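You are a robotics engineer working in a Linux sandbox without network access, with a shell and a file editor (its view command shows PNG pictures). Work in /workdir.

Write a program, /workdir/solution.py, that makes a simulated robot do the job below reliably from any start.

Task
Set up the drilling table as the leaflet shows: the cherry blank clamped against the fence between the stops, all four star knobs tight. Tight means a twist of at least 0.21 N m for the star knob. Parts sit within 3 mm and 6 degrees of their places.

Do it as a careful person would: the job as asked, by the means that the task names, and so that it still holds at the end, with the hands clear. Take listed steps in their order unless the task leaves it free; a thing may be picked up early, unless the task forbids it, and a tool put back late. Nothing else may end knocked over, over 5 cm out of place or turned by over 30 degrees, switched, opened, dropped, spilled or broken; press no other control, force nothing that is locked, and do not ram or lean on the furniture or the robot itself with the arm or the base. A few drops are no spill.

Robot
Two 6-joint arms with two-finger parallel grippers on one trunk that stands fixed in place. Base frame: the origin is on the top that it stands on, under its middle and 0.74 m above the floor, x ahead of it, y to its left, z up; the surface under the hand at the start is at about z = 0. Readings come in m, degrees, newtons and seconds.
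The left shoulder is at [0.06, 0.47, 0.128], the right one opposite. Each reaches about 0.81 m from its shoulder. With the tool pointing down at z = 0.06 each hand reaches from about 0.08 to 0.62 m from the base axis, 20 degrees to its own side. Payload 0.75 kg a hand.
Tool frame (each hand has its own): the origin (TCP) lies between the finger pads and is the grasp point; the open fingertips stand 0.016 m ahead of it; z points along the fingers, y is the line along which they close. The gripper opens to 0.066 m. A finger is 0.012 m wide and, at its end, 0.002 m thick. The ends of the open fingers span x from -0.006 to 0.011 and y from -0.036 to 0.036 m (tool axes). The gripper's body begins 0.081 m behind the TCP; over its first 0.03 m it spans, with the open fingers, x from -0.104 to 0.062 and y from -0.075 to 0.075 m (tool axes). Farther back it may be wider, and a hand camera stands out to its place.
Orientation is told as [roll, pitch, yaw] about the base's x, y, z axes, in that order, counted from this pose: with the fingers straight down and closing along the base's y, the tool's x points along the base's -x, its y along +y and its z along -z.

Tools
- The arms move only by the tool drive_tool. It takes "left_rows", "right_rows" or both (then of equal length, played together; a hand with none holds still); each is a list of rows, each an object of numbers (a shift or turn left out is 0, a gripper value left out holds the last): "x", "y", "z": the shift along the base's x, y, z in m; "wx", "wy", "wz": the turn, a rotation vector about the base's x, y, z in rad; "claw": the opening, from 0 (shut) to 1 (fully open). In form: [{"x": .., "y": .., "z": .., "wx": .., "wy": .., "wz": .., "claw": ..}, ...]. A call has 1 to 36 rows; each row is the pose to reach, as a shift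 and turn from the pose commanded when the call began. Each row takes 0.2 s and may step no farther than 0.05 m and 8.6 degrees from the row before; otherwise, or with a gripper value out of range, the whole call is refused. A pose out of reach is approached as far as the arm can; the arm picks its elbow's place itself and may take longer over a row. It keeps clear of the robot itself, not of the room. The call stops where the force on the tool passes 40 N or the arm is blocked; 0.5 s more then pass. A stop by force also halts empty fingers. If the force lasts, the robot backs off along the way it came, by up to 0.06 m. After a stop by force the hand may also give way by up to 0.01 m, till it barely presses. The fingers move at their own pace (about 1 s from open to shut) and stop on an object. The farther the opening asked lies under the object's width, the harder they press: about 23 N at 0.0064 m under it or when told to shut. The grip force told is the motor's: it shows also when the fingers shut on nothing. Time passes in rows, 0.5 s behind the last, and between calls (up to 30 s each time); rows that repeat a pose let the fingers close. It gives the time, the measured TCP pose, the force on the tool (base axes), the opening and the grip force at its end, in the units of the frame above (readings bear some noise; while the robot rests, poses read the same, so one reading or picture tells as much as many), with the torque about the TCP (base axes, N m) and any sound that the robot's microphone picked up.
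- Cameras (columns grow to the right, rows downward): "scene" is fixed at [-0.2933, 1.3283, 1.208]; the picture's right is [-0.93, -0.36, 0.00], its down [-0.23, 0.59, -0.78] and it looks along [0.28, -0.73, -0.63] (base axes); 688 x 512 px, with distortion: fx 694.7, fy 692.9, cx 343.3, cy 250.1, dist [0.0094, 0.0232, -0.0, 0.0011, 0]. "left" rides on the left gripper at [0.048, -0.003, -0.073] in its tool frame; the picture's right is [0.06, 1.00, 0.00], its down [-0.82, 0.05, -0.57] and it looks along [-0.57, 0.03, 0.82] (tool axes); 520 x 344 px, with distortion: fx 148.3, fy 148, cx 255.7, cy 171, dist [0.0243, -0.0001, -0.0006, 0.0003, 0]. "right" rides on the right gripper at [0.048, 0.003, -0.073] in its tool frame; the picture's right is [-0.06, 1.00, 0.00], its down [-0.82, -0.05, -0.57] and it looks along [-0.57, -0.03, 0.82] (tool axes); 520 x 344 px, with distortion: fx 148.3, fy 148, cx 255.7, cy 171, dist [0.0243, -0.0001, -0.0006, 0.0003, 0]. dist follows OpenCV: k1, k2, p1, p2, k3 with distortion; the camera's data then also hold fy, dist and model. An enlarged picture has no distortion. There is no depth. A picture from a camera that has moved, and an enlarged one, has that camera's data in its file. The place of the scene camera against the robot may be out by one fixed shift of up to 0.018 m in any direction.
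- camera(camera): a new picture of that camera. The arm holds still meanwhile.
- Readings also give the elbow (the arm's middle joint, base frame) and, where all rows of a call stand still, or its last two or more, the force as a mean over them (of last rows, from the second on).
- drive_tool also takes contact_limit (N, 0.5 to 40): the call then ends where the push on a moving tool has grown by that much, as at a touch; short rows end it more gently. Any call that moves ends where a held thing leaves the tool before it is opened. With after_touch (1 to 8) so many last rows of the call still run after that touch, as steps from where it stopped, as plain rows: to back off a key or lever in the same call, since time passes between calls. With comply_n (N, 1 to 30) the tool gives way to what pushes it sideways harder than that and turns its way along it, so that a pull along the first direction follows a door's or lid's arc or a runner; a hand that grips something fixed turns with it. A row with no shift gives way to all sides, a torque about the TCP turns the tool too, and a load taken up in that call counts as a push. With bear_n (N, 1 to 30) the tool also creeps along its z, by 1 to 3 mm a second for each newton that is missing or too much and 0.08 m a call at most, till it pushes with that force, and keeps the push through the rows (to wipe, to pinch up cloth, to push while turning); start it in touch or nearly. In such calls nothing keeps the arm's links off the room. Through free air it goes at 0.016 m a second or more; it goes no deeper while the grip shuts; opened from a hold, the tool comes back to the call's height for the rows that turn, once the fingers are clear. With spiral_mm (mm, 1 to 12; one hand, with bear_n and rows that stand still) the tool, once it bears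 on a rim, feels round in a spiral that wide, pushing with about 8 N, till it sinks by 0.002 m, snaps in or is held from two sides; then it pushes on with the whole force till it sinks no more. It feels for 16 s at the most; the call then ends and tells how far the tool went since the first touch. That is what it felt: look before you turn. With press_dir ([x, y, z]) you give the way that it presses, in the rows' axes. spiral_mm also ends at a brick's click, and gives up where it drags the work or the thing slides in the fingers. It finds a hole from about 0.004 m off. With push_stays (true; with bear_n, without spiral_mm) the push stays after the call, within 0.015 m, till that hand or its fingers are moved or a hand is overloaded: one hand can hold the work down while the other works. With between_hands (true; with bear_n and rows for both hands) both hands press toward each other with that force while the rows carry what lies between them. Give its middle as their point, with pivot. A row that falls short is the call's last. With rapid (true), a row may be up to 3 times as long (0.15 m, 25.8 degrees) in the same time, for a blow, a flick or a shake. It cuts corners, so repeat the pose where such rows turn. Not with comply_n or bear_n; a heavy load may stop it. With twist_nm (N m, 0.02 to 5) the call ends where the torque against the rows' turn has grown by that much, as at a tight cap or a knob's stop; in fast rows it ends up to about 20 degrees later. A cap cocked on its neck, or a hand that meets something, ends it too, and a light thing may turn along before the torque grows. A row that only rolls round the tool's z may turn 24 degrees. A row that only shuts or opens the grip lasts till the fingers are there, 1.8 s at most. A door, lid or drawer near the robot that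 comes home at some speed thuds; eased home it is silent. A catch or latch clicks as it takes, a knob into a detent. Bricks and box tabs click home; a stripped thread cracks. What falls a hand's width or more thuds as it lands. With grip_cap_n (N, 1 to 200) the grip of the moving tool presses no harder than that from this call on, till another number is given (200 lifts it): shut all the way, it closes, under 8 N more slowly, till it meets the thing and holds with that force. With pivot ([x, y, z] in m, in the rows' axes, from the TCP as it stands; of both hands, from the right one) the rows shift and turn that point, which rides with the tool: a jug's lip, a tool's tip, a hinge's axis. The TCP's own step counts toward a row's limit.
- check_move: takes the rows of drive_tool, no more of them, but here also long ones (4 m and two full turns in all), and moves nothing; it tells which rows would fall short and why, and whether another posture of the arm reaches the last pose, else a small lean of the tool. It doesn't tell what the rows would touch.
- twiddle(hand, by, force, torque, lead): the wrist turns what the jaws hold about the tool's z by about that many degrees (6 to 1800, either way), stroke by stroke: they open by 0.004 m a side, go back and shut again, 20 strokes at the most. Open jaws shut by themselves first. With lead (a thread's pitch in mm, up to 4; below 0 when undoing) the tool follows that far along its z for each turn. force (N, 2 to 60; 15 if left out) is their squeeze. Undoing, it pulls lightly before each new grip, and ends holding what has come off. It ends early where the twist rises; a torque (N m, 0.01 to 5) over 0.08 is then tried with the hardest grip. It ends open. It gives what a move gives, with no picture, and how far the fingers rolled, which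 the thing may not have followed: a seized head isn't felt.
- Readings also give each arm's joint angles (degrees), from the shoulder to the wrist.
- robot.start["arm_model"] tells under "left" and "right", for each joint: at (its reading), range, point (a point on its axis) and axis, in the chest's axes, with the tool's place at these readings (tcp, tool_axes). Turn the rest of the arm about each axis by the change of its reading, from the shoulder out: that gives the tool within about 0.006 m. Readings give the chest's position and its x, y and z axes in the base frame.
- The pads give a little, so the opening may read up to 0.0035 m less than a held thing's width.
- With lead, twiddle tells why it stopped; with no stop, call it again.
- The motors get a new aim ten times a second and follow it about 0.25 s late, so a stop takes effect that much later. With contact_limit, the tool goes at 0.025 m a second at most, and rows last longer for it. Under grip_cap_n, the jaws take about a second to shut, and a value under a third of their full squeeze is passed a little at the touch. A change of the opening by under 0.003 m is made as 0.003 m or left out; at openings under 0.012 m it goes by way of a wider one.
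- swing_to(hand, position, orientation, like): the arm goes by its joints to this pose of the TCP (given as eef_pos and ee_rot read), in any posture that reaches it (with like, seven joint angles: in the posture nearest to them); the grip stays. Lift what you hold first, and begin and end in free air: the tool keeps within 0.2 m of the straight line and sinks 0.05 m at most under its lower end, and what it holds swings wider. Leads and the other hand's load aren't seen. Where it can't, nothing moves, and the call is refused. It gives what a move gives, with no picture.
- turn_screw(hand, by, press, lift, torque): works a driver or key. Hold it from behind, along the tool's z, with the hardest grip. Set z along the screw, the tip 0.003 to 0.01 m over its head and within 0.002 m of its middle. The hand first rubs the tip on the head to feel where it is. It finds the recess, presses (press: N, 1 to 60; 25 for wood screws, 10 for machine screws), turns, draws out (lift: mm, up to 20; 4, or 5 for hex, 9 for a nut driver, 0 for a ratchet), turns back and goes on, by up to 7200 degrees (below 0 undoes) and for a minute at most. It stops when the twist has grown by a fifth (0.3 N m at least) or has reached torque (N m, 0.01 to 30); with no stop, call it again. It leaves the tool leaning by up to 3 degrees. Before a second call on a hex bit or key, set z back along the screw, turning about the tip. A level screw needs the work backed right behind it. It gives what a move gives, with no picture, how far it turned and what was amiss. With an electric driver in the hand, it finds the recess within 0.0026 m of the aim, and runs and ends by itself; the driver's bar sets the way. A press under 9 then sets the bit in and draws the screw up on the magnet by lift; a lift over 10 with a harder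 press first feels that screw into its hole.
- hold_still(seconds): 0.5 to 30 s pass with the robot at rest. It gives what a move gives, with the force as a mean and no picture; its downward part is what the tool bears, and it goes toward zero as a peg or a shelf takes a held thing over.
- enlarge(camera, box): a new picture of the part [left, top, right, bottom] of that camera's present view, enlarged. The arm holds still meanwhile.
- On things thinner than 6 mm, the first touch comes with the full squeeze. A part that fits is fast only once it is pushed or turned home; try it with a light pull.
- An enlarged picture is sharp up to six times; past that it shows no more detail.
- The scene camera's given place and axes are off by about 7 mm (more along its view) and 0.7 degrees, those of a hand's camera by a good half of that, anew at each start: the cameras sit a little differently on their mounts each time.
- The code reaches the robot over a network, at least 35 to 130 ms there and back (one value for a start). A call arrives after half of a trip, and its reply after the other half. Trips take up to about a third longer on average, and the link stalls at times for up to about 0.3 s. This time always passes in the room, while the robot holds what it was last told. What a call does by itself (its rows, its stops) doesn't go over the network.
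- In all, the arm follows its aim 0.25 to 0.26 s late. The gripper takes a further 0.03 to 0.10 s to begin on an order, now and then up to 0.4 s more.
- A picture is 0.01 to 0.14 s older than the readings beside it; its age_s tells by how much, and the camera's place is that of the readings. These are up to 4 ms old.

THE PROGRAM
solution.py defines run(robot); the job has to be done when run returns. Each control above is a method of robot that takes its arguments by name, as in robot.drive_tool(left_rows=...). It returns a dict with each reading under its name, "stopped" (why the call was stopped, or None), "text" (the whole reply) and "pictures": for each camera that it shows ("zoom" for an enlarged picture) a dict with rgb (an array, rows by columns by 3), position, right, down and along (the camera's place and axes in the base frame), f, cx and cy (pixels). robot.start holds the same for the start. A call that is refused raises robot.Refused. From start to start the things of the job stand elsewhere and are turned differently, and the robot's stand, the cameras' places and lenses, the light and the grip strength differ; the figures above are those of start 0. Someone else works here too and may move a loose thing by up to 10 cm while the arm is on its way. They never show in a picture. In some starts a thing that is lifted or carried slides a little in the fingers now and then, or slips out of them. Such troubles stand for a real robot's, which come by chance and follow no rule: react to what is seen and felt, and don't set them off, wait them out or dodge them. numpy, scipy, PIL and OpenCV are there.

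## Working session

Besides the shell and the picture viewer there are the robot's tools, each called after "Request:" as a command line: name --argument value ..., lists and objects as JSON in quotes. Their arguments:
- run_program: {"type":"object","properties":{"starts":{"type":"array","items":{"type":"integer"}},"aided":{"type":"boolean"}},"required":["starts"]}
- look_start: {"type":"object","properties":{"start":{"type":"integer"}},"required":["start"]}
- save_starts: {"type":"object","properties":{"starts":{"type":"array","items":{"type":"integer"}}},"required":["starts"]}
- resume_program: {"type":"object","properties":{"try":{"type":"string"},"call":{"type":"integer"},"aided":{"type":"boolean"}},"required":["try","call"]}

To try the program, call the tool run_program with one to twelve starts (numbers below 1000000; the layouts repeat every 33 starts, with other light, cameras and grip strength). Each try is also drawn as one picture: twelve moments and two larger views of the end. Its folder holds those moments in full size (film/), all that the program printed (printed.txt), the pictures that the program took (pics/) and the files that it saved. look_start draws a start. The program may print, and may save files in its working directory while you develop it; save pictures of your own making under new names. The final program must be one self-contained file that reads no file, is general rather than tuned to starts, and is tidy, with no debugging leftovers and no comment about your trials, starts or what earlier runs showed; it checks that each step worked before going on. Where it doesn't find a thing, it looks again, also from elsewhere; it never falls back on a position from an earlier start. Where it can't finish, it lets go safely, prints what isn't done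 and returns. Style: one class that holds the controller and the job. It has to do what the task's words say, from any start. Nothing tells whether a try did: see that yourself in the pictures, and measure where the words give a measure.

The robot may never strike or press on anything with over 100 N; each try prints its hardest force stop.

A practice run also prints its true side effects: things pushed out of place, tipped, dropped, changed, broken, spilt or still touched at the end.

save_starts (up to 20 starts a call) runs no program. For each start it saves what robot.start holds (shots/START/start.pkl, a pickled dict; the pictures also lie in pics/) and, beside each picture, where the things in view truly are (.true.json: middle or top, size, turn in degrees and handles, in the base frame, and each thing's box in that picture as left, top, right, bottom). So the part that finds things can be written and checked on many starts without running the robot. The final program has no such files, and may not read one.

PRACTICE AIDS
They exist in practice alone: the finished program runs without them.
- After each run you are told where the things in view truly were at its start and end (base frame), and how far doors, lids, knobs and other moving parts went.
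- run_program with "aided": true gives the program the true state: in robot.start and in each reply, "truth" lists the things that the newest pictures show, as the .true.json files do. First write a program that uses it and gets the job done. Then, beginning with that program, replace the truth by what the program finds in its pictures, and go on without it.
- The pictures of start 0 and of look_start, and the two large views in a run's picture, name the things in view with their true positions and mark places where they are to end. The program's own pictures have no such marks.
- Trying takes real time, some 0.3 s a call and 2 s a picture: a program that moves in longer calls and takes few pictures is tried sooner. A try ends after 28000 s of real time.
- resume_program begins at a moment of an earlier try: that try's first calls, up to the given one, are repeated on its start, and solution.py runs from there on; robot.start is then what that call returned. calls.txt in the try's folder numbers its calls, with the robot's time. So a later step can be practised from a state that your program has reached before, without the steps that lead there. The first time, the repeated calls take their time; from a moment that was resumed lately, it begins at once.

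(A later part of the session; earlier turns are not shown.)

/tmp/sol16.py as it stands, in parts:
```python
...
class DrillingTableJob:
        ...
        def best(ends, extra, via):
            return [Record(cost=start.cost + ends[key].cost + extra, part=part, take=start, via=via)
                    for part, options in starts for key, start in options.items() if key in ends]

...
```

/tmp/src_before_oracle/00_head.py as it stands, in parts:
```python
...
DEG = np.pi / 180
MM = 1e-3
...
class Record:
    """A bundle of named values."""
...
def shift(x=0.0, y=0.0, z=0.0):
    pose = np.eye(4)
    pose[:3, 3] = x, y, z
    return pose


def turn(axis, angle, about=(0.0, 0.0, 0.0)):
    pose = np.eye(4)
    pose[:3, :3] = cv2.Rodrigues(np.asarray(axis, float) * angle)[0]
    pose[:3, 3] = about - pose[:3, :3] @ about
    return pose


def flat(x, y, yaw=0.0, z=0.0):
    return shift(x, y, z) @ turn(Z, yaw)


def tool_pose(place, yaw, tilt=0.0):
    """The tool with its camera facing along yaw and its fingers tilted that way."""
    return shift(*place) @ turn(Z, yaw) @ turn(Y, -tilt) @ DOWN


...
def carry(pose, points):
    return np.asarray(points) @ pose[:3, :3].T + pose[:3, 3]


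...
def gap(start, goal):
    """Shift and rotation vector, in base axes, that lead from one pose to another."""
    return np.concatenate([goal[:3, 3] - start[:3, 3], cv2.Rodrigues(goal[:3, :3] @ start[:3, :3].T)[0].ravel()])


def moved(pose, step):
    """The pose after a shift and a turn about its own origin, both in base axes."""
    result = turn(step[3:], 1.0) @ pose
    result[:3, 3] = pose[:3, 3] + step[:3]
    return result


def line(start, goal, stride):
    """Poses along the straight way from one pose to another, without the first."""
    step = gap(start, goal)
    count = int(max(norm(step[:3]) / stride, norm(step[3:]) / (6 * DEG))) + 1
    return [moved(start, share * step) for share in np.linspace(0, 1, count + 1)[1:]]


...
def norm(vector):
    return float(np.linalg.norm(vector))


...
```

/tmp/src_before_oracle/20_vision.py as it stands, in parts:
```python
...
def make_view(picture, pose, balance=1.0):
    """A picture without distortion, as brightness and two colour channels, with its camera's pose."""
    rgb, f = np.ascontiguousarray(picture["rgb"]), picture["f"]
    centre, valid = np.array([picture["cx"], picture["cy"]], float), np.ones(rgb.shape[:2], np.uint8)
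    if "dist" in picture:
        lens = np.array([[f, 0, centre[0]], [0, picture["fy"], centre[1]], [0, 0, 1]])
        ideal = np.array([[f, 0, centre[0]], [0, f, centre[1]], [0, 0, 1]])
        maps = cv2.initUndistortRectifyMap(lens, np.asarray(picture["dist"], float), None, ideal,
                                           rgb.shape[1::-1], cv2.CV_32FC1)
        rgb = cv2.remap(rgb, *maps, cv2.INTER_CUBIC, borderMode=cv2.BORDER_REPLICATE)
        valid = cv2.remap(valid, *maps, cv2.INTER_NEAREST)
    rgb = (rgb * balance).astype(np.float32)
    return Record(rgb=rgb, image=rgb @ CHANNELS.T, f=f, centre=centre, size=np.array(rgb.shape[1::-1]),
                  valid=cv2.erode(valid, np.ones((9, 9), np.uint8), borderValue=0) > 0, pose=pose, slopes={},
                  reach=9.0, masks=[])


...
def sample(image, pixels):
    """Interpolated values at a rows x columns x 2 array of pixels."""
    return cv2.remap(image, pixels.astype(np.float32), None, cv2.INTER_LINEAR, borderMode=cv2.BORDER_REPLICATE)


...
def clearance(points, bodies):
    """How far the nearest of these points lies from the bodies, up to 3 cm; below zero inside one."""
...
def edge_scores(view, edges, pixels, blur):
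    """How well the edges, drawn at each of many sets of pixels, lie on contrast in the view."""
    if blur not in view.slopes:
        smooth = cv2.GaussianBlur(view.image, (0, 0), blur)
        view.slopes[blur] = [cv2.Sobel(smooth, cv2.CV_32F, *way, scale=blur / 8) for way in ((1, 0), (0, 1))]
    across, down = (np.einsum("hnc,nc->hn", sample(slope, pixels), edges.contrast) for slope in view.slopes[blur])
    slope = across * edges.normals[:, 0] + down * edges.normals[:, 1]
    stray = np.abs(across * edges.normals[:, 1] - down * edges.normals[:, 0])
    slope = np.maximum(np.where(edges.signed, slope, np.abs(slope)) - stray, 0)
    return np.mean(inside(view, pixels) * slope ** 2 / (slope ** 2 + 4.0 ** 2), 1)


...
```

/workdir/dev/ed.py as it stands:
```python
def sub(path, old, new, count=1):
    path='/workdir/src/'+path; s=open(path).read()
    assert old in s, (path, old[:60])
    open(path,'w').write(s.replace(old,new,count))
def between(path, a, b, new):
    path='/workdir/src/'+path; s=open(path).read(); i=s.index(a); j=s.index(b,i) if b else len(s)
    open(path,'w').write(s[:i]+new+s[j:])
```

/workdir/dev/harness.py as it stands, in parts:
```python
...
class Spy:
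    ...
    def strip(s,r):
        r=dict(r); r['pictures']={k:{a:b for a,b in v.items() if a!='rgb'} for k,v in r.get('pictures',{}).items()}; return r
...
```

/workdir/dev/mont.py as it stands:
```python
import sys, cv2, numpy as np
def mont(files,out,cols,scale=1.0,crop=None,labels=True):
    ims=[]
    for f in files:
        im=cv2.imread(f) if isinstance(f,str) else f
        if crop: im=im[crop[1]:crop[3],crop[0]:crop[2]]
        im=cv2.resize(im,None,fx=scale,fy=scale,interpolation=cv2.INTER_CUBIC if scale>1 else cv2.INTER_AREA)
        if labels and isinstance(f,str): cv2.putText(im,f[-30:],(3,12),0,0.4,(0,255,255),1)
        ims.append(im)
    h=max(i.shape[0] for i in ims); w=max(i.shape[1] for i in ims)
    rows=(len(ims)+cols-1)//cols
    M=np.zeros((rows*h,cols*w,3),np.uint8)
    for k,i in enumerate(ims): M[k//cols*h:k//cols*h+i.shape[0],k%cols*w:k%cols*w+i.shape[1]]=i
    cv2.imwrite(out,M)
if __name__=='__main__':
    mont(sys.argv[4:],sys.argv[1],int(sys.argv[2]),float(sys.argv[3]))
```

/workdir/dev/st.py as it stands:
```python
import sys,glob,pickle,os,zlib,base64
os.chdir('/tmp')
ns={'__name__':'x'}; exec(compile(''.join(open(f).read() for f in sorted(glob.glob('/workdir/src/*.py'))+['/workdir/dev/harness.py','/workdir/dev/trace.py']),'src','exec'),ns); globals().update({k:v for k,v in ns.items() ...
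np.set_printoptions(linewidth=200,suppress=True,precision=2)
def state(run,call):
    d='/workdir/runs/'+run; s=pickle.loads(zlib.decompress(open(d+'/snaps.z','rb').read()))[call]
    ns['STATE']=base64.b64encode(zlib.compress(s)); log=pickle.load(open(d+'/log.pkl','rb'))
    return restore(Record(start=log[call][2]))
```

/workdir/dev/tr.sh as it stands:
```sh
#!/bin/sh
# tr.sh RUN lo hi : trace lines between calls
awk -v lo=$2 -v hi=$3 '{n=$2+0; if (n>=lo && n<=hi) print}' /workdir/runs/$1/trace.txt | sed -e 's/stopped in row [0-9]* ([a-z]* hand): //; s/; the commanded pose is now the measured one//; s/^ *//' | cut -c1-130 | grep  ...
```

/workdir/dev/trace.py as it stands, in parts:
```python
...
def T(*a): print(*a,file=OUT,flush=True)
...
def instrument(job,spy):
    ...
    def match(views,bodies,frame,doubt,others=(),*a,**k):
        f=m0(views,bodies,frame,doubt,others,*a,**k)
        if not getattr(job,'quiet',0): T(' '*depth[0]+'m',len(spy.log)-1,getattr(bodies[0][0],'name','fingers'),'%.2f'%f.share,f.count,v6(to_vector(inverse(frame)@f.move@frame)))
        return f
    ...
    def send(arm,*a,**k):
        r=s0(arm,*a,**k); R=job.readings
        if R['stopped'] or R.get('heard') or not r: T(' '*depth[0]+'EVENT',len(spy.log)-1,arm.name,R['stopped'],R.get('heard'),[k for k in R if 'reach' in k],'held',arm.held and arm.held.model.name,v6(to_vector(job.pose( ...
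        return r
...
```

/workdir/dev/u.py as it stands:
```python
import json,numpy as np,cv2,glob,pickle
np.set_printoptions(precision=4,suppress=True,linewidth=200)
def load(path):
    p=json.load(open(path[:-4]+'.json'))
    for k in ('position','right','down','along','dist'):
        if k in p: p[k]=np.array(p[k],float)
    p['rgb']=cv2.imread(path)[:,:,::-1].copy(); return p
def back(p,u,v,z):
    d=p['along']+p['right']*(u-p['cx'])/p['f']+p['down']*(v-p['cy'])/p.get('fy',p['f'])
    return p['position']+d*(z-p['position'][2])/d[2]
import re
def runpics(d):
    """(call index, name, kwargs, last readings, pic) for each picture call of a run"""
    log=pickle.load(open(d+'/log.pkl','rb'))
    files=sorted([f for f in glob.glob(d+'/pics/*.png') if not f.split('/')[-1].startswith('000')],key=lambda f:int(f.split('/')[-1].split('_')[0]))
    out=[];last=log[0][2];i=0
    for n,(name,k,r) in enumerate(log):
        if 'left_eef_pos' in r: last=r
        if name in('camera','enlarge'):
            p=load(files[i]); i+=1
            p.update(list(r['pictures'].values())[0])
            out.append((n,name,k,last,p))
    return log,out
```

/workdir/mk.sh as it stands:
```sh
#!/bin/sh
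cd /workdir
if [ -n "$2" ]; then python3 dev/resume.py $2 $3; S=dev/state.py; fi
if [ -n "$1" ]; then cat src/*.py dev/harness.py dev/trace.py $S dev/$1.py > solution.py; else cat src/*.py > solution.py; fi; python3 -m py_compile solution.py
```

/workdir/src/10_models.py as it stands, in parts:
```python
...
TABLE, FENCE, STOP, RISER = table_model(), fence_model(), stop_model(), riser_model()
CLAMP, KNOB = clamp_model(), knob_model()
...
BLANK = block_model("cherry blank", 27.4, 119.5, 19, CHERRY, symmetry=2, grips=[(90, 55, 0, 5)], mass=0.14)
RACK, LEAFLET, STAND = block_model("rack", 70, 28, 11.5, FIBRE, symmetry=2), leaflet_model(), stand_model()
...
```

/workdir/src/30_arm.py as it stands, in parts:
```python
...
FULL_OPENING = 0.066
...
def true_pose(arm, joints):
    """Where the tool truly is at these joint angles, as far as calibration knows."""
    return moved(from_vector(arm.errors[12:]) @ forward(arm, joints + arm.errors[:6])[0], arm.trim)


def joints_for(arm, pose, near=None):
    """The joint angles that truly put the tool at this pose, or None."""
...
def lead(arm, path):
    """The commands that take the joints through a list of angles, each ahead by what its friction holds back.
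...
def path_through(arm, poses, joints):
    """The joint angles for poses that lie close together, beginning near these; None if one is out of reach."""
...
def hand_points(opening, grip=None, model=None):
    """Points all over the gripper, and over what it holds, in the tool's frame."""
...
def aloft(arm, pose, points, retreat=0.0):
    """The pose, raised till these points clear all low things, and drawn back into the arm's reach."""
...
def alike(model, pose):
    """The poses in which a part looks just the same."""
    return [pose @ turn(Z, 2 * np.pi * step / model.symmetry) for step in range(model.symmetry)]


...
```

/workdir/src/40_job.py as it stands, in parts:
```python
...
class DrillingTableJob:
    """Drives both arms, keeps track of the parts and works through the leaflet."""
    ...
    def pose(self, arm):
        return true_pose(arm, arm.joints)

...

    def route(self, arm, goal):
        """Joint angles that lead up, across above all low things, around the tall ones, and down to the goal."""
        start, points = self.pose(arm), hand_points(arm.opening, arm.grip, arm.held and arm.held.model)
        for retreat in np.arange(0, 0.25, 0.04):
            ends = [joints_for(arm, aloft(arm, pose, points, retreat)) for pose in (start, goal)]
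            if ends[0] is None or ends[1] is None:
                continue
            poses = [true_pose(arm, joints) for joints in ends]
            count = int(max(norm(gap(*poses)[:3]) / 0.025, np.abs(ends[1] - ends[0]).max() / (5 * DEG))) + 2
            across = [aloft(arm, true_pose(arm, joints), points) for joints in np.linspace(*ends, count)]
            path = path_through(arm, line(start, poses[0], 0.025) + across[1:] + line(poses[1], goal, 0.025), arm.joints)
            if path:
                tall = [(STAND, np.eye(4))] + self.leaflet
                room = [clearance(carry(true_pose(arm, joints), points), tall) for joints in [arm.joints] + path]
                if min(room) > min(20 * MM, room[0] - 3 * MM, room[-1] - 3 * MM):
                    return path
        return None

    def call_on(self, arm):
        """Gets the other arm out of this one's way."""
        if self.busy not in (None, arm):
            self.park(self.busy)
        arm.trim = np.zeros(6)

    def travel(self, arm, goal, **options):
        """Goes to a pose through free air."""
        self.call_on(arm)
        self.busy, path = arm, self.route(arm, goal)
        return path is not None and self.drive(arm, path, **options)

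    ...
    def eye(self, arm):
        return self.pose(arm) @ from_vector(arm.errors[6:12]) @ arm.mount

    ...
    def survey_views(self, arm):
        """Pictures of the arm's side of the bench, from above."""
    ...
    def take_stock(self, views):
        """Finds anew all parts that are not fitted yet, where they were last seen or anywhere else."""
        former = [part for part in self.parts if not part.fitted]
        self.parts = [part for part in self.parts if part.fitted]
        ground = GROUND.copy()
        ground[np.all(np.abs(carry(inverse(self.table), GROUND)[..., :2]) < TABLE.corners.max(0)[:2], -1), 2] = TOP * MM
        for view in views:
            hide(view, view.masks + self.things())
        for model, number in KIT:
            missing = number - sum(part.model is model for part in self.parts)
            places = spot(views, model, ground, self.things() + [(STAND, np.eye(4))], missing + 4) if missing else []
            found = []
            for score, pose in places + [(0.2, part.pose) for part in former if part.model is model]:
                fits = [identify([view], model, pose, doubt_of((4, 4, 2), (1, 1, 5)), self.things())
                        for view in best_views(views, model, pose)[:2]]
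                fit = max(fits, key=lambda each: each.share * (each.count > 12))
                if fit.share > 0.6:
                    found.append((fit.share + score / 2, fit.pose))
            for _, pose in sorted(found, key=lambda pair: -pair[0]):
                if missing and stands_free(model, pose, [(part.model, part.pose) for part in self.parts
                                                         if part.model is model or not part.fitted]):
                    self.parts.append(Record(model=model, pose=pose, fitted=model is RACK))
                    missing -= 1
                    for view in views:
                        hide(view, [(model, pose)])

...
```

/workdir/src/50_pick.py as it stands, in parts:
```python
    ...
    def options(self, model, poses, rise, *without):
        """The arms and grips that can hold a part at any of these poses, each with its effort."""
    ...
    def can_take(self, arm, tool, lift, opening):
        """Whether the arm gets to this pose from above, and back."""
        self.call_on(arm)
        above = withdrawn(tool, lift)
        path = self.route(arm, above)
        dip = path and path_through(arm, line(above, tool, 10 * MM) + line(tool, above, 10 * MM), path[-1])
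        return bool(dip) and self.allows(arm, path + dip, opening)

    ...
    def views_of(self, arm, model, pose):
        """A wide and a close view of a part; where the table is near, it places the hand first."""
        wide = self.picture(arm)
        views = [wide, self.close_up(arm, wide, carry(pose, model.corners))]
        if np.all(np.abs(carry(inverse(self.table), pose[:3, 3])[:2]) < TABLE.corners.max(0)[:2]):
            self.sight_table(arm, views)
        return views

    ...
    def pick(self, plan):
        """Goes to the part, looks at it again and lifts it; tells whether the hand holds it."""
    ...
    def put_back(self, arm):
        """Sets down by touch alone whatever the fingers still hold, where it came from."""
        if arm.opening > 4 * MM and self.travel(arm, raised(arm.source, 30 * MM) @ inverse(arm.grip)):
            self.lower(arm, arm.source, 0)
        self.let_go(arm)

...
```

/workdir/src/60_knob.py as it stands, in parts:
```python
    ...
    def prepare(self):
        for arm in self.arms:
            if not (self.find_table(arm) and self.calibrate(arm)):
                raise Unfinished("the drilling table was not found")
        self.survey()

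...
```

```bash
cd /workdir && sh dev/tr.sh 030_start54 1060 1125 '^m |follow' | head -70; echo =====; grep -a -E "plan |allows.*False" runs/030_start63/trace.txt | cut -c1-130 | sed 's/^ *//' | head -40
```

```text
allows 1060-1060 True 207.8 -442.4 58.8 27.8 -159.8 4.9
plan 1060-1060 star knob cost 6.8 right at [196.0, -447.0, 22.0] slant 18 via None
travel 1061-1061 True r z58.8 err -1.7 0.4 -0.7 0.0 0.3 -0.2 F [-1, 0, -4]
examine 1062-1063 True star knob 0.66 -198.7 -408.7 0.3 -0.2 0.4 107.1
claw 1066-1066 0.0 -> 32.2 31.4 N
check_grip 1068-1069 True -187.3 -404.1 37.6 0.5 -1.3 -11.0
pick 1061-1069 True
travel 1070-1071 True r z106.2 err -0.2 -1.7 -0.2 -0.2 -0.1 0.1 F [-5, -7, -5]
check_grip 1072-1073 True -44.0 69.7 87.8 0.0 0.3 -120.2
check_grip 1076-1077 True -44.4 69.8 80.0 -1.1 -0.8 -120.0
approach 1070-1078 ..
lower 1079-1082 False level 0.0 miss 0.3 0.4 2.6 0.4 -0.1 -0.2
feel 1083-1083 None
lower 1084-1085 False level 0.0 miss 0.2 0.5 2.6 0.3 -0.1 -0.1
check_grip 1086-1087 True -44.6 70.9 74.8 -0.5 0.1 -121.2
sink 1079-1087 True
claw 1088-1088 48.0 -> 48.0 0.0 N
let_go 1088-1089 None
examine 1090-1091 True star knob 0.73 -44.5 70.6 75.9 -0.8 -0.4 -121.3
deliver 1061-1091 False
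park 1092-1092 None
allows 1093-1093 True 350.6 29.2 135.3 47.4 167.9 -3.5
plan 1092-1093 star knob cost 2.1 left at [350.0, 29.0, 98.0] slant 6 via None
travel 1094-1094 True l z135.3 err -0.3 1.9 -0.3 -0.2 0.2 -0.1 F [-5, 9, -5]
examine 1095-1096 True star knob 0.62 -46.2 71.2 75.3 -0.1 -0.9 -61.1
claw 1099-1099 0.0 -> 31.9 31.1 N
check_grip 1101-1102 True -45.4 71.1 107.3 0.1 -1.6 -60.9
pick 1094-1102 True
travel 1103-1103 True l z111.7 err -0.2 -0.1 -0.3 0.2 0.0 0.1 F [-4, 5, -4]
check_grip 1104-1105 True -44.5 72.2 87.2 0.4 0.7 -90.4
check_grip 1107-1108 True -44.8 69.5 83.9 0.9 3.1 -89.9
approach 1103-1110 ..
lower 1111-1113 False level 0.0 miss 0.4 -0.3 8.2 -0.3 -0.2 -0.1
feel 1114-1114 None
lower 1115-1116 True level 0.0 miss 0.2 0.7 2.1 -0.0 -0.1 0.1
check_grip 1117-1118 True -45.1 71.4 74.5 0.2 2.0 -90.2
sink 1111-1118 True
claw 1119-1120 48.0 -> 48.0 0.1 N
let_go 1119-1121 None
examine 1122-1123 True star knob 0.68 -45.3 71.3 74.9 1.0 2.3 -30.3
deliver 1094-1123 True
install 1060-1123 INSTALLED star knob -45.3 71.3 74.9 1.0 2.3 -30.3
choose_stroke 1124-1123 left cost 2.8 swing 120 slant 0
travel 1124-1124 True l z128.0 err -0.3 0.6 1.1 -0.1 -0.0 -0.2 F [-2, 4, -3]
examine 1125-1126 True star knob 0.65 -45.8 71.0 74.8 1.4 2.4 -30.2
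screw 1124-1208 True
=====
plan 80-80 backer insert cost 1.3 left at [400.0, 492.0, 20.0] slant 1 via None
plan 110-110 maple fence cost 1.2 left at [113.0, 43.0, 38.0] slant 0 via None
plan 145-146 star knob cost 3.2 right at [263.0, -329.0, 24.0] slant 12 via None
plan 281-281 star knob cost 12.4 right at [66.0, -183.0, 24.0] slant 42 via None
plan 392-392 stop block cost 9.3 left at [21.0, 157.0, 62.0] slant 0 via [132.0, -27.0, 0.0]
plan 413-413 stop block cost 11.5 left at [24.0, 157.0, 63.0] slant 6 via [132.0, -27.0, 0.0]
plan 434-434 stop block cost 13.3 left at [24.0, 154.0, 63.0] slant 0 via [132.0, -27.0, 0.0]
plan 455-455 stop block cost 14.6 left at [24.0, 152.0, 63.0] slant 6 via [132.0, -27.0, 0.0]
plan 475-475 stop block cost 15.7 left at [25.0, 155.0, 64.0] slant 12 via [132.0, -27.0, 0.0]
plan 496-496 stop block cost 17.5 left at [25.0, 152.0, 64.0] slant 6 via [132.0, -27.0, 0.0]
plan 517-517 stop block cost 18.9 left at [26.0, 154.0, 64.0] slant 18 via [132.0, -27.0, 0.0]
plan 538-538 stop block cost 20.1 left at [281.0, 384.0, 62.0] slant 12 via [132.0, -27.0, 0.0]
plan 564-565 stop block cost 3.6 right at [135.0, -26.0, 63.0] slant 0 via None
plan 596-597 stop block cost 2.9 left at [26.0, 148.0, 63.0] slant 0 via None
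plan 632-632 cherry blank cost 2.4 left at [289.0, 296.0, 21.0] slant 1 via None
plan 676-677 walnut riser cost 0.7 right at [354.0, -306.0, 27.0] slant 1 via None
plan 711-711 walnut riser cost 11.2 right at [-58.0, -250.0, 27.0] slant 30 via None
plan 758-758 hold-down arm cost 1.8 right at [376.0, -197.0, 19.0] slant 1 via None
plan 791-791 hold-down arm cost 16.7 right at [328.0, -141.0, 18.0] slant 12 via [132.0, -0.0, 0.0]
plan 820-821 hold-down arm cost 2.1 left at [132.0, -36.0, 19.0] slant 2 via None
plan 859-860 star knob cost 0.3 right at [244.0, -410.0, 23.0] slant 0 via None
plan 901-902 star knob cost 2.6 right at [193.0, -368.0, 24.0] slant 6 via None
plan 1013-1013 star knob cost 8.6 right at [183.0, -257.0, 24.0] slant 30 via None
```

```bash
cd /workdir && python3 - <<'E'
import glob,re
for d in sorted(glob.glob('runs/02[56]_*')+glob.glob('runs/030_*')):
    out=[]; L=open(d+'/trace.txt',errors='ignore').read().split('\n'); n=0; phase=None
    for i,l in enumerate(L):
        l=l.strip()
        if l.startswith('pick') and 'True' in l: phase='carry'; n+=1
        m=re.match(r'm (\d+) ([a-z -]+) ([\d.]+) (\d+) (.*)',l)
        if m and 'table' not in l and phase=='carry':
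            v=[float(x) for x in m.group(5).split()]; phase=None
            if max(map(abs,v[:3]))>2.5 or max(map(abs,v[3:]))>4: out.append('slide#%d %s %s %s'%(n,m.group(1),m.group(2).split()[-1],v))
        if 'left the tool' in l: out.append('DROP#%d '%n+l.split()[1]+' '+l[l.index('held',l.index('tool')):][:45]); phase=None
    if out: print(d[5:],*out,sep='\n   ')
E
```

```text
025_start0
   slide#3 162 knob [4.7, 0.3, 11.2, -1.4, 9.3, 0.8]
   slide#7 630 block [-0.1, -0.0, 2.6, 0.0, 0.1, 0.0]
   slide#8 669 blank [-6.8, -0.0, 4.1, 0.1, -0.1, 0.0]
   slide#11 821 riser [3.2, -1.2, -2.8, -0.8, 4.1, -0.3]
   DROP#13 904 held hold-down arm 89.7 -133.2 128.2 10
025_start1
   slide#7 506 block [-0.1, -0.1, 2.6, -0.0, 0.1, 0.1]
   slide#14 748 knob [0.4, 0.0, 2.9, -0.2, -0.3, -0.2]
025_start7
   slide#2 123 fence [0.4, 0.3, 5.2, 0.3, -0.0, 0.3]
026_start11
   slide#8 586 block [0.1, -0.0, 5.3, -0.0, 0.2, -0.0]
026_start14
   slide#2 123 fence [3.2, -0.4, 6.4, -0.2, -0.7, -0.2]
   slide#10 674 riser [1.5, -0.1, 7.8, 0.0, -2.2, 0.2]
026_start2
   slide#7 545 block [1.7, 0.2, 5.8, 0.2, -0.3, 0.0]
   slide#11 699 riser [-0.3, -0.0, 3.3, -0.1, 2.5, -0.0]
026_start3
   slide#11 750 riser [-1.9, 0.6, 3.3, 0.4, -3.7, 0.2]
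026_start33
   slide#6 553 block [-0.1, -0.0, 6.6, -0.1, 0.1, 0.1]
   slide#17 1228 knob [2.6, -0.1, 3.1, 0.7, -1.5, 0.4]
026_start7
   DROP#1 117 held backer insert 276.7 -40.1 86.7 -45
   slide#6 501 block [-0.1, -0.0, 2.8, -0.5, 0.1, 0.1]
   DROP#8 567 held cherry blank 253.1 220.3 135.7 -1
026_start8
   slide#3 168 knob [2.6, 0.0, 5.2, 0.7, -1.7, -0.4]
   slide#11 694 riser [0.1, 0.0, 5.1, -0.1, 0.8, 0.0]
030_start39
   slide#2 125 fence [1.7, -0.0, 4.1, -0.1, -0.0, -0.0]
   slide#8 696 block [-0.2, -0.0, 4.2, -0.4, 0.1, 0.0]
   DROP#9 728 held cherry blank 387.4 228.6 142.5 31
030_start40
   DROP#7 499 held stop block 409.7 137.9 189.2 17
030_start46
   slide#1 92 insert [1.1, -0.1, 4.8, -0.0, -0.8, 0.1]
   DROP#7 563 held stop block 197.5 402.6 95.1 33.
   slide#8 633 block [-1.2, -0.1, 6.1, -0.0, 0.9, -0.3]
030_start50
   slide#17 997 knob [-0.4, -0.2, 0.6, 0.5, -4.3, 0.1]
030_start54
   slide#2 163 insert [1.5, -0.0, 11.2, 0.2, 2.8, -0.3]
   slide#9 707 blank [0.6, 0.0, 8.8, 0.1, 0.2, -0.1]
   DROP#9 730 held cherry blank 227.8 -35.5 60.7 -12
   DROP#9 741 held cherry blank 226.5 -35.0 61.2 -12
   slide#15 956 knob [0.1, 0.0, 5.4, 0.2, -0.0, -0.2]
```

```bash
cd /workdir && python3 - <<'E'
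import json,glob
for g in glob.glob('shots/17/pics/*scene*.true.json'):
    d=json.load(open(g))
    for t in (d if isinstance(d,list) else d['things']):
        if 'riser' in t['name'] or 'stop' in t['name'] or 'knob' in t['name']: print(t)
E
cat dev/replay.py | head -60; cat dev/resume.py
```

```text
{'name': 'stop block', 'centre': [0.502, 0.335, 0.029], 'size': [0.03, 0.076, 0.058], 'yaw': 133.0, 'tilt': 0, 'foot_top_z': [0.0, 0.058], 'box': [124, 282, 167, 316]}
{'name': 'walnut riser', 'centre': [0.421, -0.181, 0.015], 'size': [0.038, 0.04, 0.03], 'yaw': -109.0, 'tilt': 0, 'foot_top_z': [0.0, 0.03], 'box': [292, 160, 314, 181]}
{'name': 'stop block', 'centre': [0.354, 0.514, 0.029], 'size': [0.03, 0.076, 0.058], 'yaw': -164.0, 'tilt': 0, 'foot_top_z': [0.0, 0.058], 'box': [125, 370, 164, 423]}
{'name': 'walnut riser', 'centre': [0.32, -0.18, 0.022], 'size': [0.038, 0.04, 0.03], 'yaw': -90.0, 'tilt': 0, 'foot_top_z': [0.007, 0.037], 'box': [326, 171, 347, 193]}
{'name': 'star knob', 'centre': [0.191, -0.3, 0.011], 'size': [0.033, 0.038, 0.021], 'yaw': -84.0, 'tilt': 0, 'foot_top_z': [0.0, 0.021], 'box': [396, 166, 411, 180]}
{'name': 'star knob', 'centre': [0.12, -0.355, 0.011], 'size': [0.033, 0.038, 0.021], 'yaw': 65.0, 'tilt': 0, 'foot_top_z': [0.0, 0.021], 'box': [430, 162, 444, 176]}
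{'name': 'star knob', 'centre': [0.254, -0.227, 0.011], 'size': [0.033, 0.038, 0.021], 'yaw': -67.0, 'tilt': 0, 'foot_top_z': [0.0, 0.021], 'box': [361, 175, 375, 189]}
{'name': 'star knob', 'centre': [0.229, -0.355, 0.011], 'size': [0.033, 0.038, 0.021], 'yaw': -11.0, 'tilt': 0, 'foot_top_z': [0.0, 0.021], 'box': [392, 149, 406, 162]}
import sys,glob,os; sys.path.insert(0,'/workdir/dev')
from u import *
from mont import mont
import time
class End(BaseException): pass
class Replay:
    class Refused(Exception): pass
    def __init__(s,d):
        s.d=d; s.log0=pickle.load(open(d+'/log.pkl','rb')); s.i=0; s.log=s.log0[:1]
        fs=sorted([f for f in glob.glob(d+'/pics/*.png')],key=lambda f:int(f.split('/')[-1].split('_')[0]))
        s.start=s.log0[0][2]; rest=[f for f in fs if not f.split('/')[-1].startswith('000')]
        need=[n for n,(name,k,r) in enumerate(s.log0) if n and r.get('pictures')]
        s.files=dict(zip(need[::-1],rest[::-1])) if len(rest)>=len(need) else dict(zip(need,rest))
    def __getattr__(s,name):
        def g(**k):
            s.i+=1
            if s.i>=len(s.log0): raise End('log ended')
            n,kk,r=s.log0[s.i]; s.log.append(s.log0[s.i])
            if n!=name: raise End(f'diverged at {s.i}: {name} vs {n}')
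            if 'refused' in r: raise s.Refused(r['refused'])
            if s.i in s.files:
                r=dict(r); c=list(r['pictures'])[0]; r['pictures']={c:dict(r['pictures'][c],rgb=cv2.imread(s.files[s.i])[:,:,::-1].copy())}
            return r
        return g
def load_run(d,current=False):
    ns={'__name__':'prog'}; f='/workdir/solution.py' if current else d+'/solution.py'
    exec(compile(open(f).read(),f,'exec'),ns); return ns
def drawer(ns):
    def draw(view,bodies=(),others=(),scale=1,gamma=0.7,im=None,text=None):
        if im is None: im=cv2.resize((255*np.clip(view.rgb[:,:,::-1]/255,0,1)**gamma).astype(np.uint8),None,fx=scale,fy=scale,interpolation=cv2.INTER_CUBIC)
        if bodies:
            e=ns['visible_edges'](view,bodies,others)
            if len(e.points):
                pl,st=ns['edge_peaks'](view,e,3); v=(st*np.exp(-.5*(pl/.8)**2)).max(1)
                for p,x in zip(e.pixels,v): cv2.circle(im,tuple(int(round(a*16)) for a in (p+.5)*scale-.5),14,(0,255,0) if x>.3 else (0,0,255),-1,cv2.LINE_AA,4)
        if text: cv2.putText(im,text,(3,14),0,0.5,(0,255,255),1)
        return im
    return draw
def matches(d,lo=0,hi=10**9,names=None,current=False):
    """replays a run and draws the best match() of each model at each call between lo and hi"""
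    ns=load_run(d,current); R=Replay(d); draw=drawer(ns); m0=ns['match']; best={}
    def match(views,bodies,frame,doubt,others=(),*a,**k):
        if R.i>hi: raise End('hi')
        f=m0(views,bodies,frame,doubt,others,*a,**k); nm=getattr(bodies[0][0],'name','fingers')
        if R.i>=lo and (names is None or any(n in nm for n in names)) and f.share>best.get((R.i,nm),(-1,))[0]:
            t=f'{R.i} {nm} {f.share:.2f} n{f.count}'
            best[R.i,nm]=(f.share,[draw(v,[(m,f.move@p) for m,p in bodies],others,text=t) for v in views])
        return f
    ns['match']=match
    try: ns['experiment'](R) if 'experiment' in ns else ns['run'](R)
    except (End,ns['Unfinished']) as e: print(e)
    return [im for k in best for im in best[k][1]]
if __name__=='__main__':
    os.chdir('/tmp')
    ims=matches('/workdir/runs/'+sys.argv[1],int(sys.argv[2]),int(sys.argv[3]),sys.argv[4].split(',') if len(sys.argv)>4 else None)
    if ims: mont(ims[:12],'/workdir/v/m1.png',2 if len(ims)<5 else 3 if len(ims)<10 else 4,1.3 if len(ims)<3 else 1.0 if len(ims)<10 else 0.85)
import sys,os,pickle,zlib,base64
d='/workdir/runs/'+sys.argv[1]
s=pickle.loads(zlib.decompress(open(d+'/snaps.z','rb').read()))[int(sys.argv[2])]
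open('/workdir/dev/state.py','w').write('STATE=%r\n'%base64.b64encode(zlib.compress(s)))
```

```bash
cd /workdir && cat > /tmp/e.py <<'E'
import sys; sys.path.insert(0,'/workdir/dev')
from ed import *
sub('20_vision.py','''    if blur not in view.slopes:
        smooth = cv2.GaussianBlur(view.image, (0, 0), blur)
        view.slopes[blur] = [cv2.Sobel(smooth, cv2.CV_32F, *way, scale=blur / 8) for way in ((1, 0), (0, 1))]
    across, down = (np.einsum("hnc,nc->hn", sample(slope, pixels), edges.contrast) for slope in view.slopes[blur])
''','''    smooth = cv2.GaussianBlur(view.image, (0, 0), blur)
    across, down = (np.einsum("hnc,nc->hn", sample(cv2.Sobel(smooth, cv2.CV_32F, *way, scale=blur / 8), pixels), edges.contrast)
                    for way in ((1, 0), (0, 1)))
''')
sub('20_vision.py',''' pose=pose, slopes={},
                  reach=9.0, masks=[])''',''' pose=pose,
                  reach=9.0, masks=[])''')
between('40_job.py','    def route(self, arm, goal):','    def call_on(','''    def route(self, arm, goal):
        """Joint angles that lead up, across above all low things, and down to the goal.

        Where the leaflet or the robot's stand is in the way, the hand crosses nearer to its shoulder or farther ahead.
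        """
        start, points = self.pose(arm), hand_points(arm.opening, arm.grip, arm.held and arm.held.model)
        up, down, tall = aloft(arm, start, points), aloft(arm, goal, points), [(STAND, np.eye(4))] + self.leaflet
        for retreat, ahead in [(0.0, 0.0)] + [way * step for step in np.arange(0.04, 0.25, 0.04) for way in np.eye(2)]:
            ends = [joints_for(arm, aloft(arm, shift(ahead) @ pose, points, retreat)) for pose in (up, down)]
            if ends[0] is None or ends[1] is None:
                continue
            first, last = (true_pose(arm, joints) for joints in ends)
            count = int(max(norm(gap(first, last)[:3]) / 0.025, np.abs(ends[1] - ends[0]).max() / (5 * DEG))) + 2
            across = [aloft(arm, true_pose(arm, joints), points) for joints in np.linspace(*ends, count)]
            path = path_through(arm, line(start, up, 0.025) + line(up, first, 0.025)[:-1] + across[:-1]
                                + line(last, down, 0.025) + line(down, goal, 0.025), arm.joints)
            if path:
                room = [clearance(carry(true_pose(arm, joints), points), tall) for joints in [arm.joints] + path]
                if min(room) > min(20 * MM, room[0] - 3 * MM, room[-1] - 3 * MM):
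                    return path
        return None

''')
E
python3 /tmp/e.py; python3 - <<'E'
import sys; sys.path.insert(0,'/workdir/dev')
from st import *
import time
for run,call,g in (('030_start63',401,(-108.5,187.5,23.9,0.4,0.1,-10.4)),('030_start64',416,(-159.4,255.9,26.4,-0.1,0.6,66.1))):
    job=state(run,call); arm=job.arms[0]
    goal=moved(job.pose(arm),-np.array(g)*np.r_[[MM]*3,[DEG]*3]); t=time.time()
    p=job.route(arm,goal); print(time.time()-t, None if p is None else np.array([true_pose(arm,j)[:3,3] for j in p[::2]]).T*1000)
E
```

```text
0.17154312133789062 [[ 23.1   23.1   47.1   95.1  143.1  157.97 173.45 189.33 205.36 221.26 236.77 227.6  179.6  131.6  131.6  131.6 ]
 [156.6  156.6  156.6  156.6  156.6  121.3   88.15  57.61  30.07   5.93 -14.49 -30.9  -30.9  -30.9  -30.9  -30.9 ]
 [116.48 156.16 176.   176.   176.   186.96 194.05 197.34 196.96 193.08 185.93 175.79 175.79 175.79 134.57  93.35]]
0.1637566089630127 [[-33.67 -33.67 -13.67  26.33  50.62  61.43  75.16  91.68 110.77 132.12 155.37 180.07 185.73 145.73 125.73 125.73 125.73]
 [219.89 219.89 219.89 219.89 200.83 163.1  126.46  91.56  59.04  29.51   3.52 -18.46 -36.01 -36.01 -36.   -36.01 -36.01]
 [118.06 156.52 175.75 175.75 183.72 196.56 205.25 209.81 210.33 206.94 199.83 189.25 175.49 175.49 154.88 113.65  72.43]]
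```

```bash
cd /workdir && cat > dev/x10.py <<'E'
def experiment(robot):
    job=DrillingTableJob(robot); instrument(job,robot)
    job.prepare(); rng=np.random.default_rng(int(abs(job.table[1,3])*1e7)); used=[]
    loose=[p for p in job.parts if not p.fitted]
    order=sorted(loose,key=lambda p:(p.model is not FENCE,p.model is not BLANK,rng.random()))
    for part in order:
        takes=[t for t in job.options(part.model,alike(part.model,part.pose),45*MM,part)]
        takes=[t for t in takes if rng.random()<.35 and t.cost<12]+takes
        take=next((t for t in takes[:30] if job.can_take(t.arm,t.tool,t.grip.lift,t.grip.opening)),None)
        if take is None or not job.pick(Record(part=part,take=take)): continue
        arm=take.arm; best=None
        for _ in range(60):
            b=-arm.side*rng.uniform(-10,95)*DEG; r=rng.uniform(.25,.52); xy=carry(flat(*arm.shoulder[:2],b),(r,0,0))[:2]
            if norm(xy)<.2 or xy[0]>job.table[0,3]+.1 and abs(xy[1])<.3: continue
            d=min([norm(xy-u) for u in used]+[norm(xy-p.pose[:2,3])-p.model.radius+.03 for p in job.parts if p is not part])
            if best is None or d>best[0]: best=(d,xy,b)
        tool=job.pose(arm); b0=np.arctan2(*(tool[:2,3]-arm.shoulder[:2])[::-1])
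        goal=turn(Z,best[2]-b0+rng.uniform(-.3,.3))@tool; goal[:2,3]=best[1]
        goal=aloft(arm,goal,hand_points(arm.opening,arm.grip,part.model))
        path=job.route(arm,goal)
        if path is None: job.put_back(arm); continue
        while len(path)>3 and np.abs(path[-1]-path[-2]).max()<1e-3: path.pop()
        job.send(arm,lead(arm,path[:-3] or path)[:-5]); job.send(arm,lead(arm,path[-3:])[1:-4],FULL_OPENING)
        arm.held=None; used.append(best[1]); job.parts.remove(part)
        T('DROPPED',len(robot.log)-1,part.model.name,best[1].round(3))
    T('SURVEY',len(robot.log)-1)
    for arm in sorted(job.arms,key=lambda a:a is not job.busy): job.survey_views(arm)
    T('CLOSE',len(robot.log)-1)
    things={}
    for _,_,r in robot.log[::-1][:40][::-1]:
        tr=r.get('truth') or []
        for t in (tr if isinstance(tr,list) else [x for v in tr.values() for x in v]): things[t['name'],tuple(t['centre'])]=t
    seen=[]
    for t in sorted(things.values(),key=lambda t:t['centre'][1]*(1 if job.busy is job.arms[1] else -1)):
        if 'drilling' in t['name'] or any(norm(np.subtract(t['centre'],s))<.01 for s in seen): continue
        seen.append(t['centre']); T('TRUTH',t)
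        c=np.array(t['centre']); arm=job.arms[int(c[1]<0)]; o=c[:2]-arm.shoulder[:2]; b=np.arctan2(o[1],o[0])
        if t.get('tilt',0)==0: continue
        for yaw in (0.,):
            if job.travel(arm,tool_pose(carry(flat(*arm.shoulder[:2],b),(np.clip(norm(o)-.03,.2,.52),0,c[2]+.075)),b+yaw,5*DEG),opening=FULL_OPENING):
                job.views_of(arm,KNOB,shift(*c)@np.diag([2,2,2,1.])); T('VIEW',len(robot.log)-1,t['name'],c)
E
./mk.sh x10
```

```text
(no output)
```

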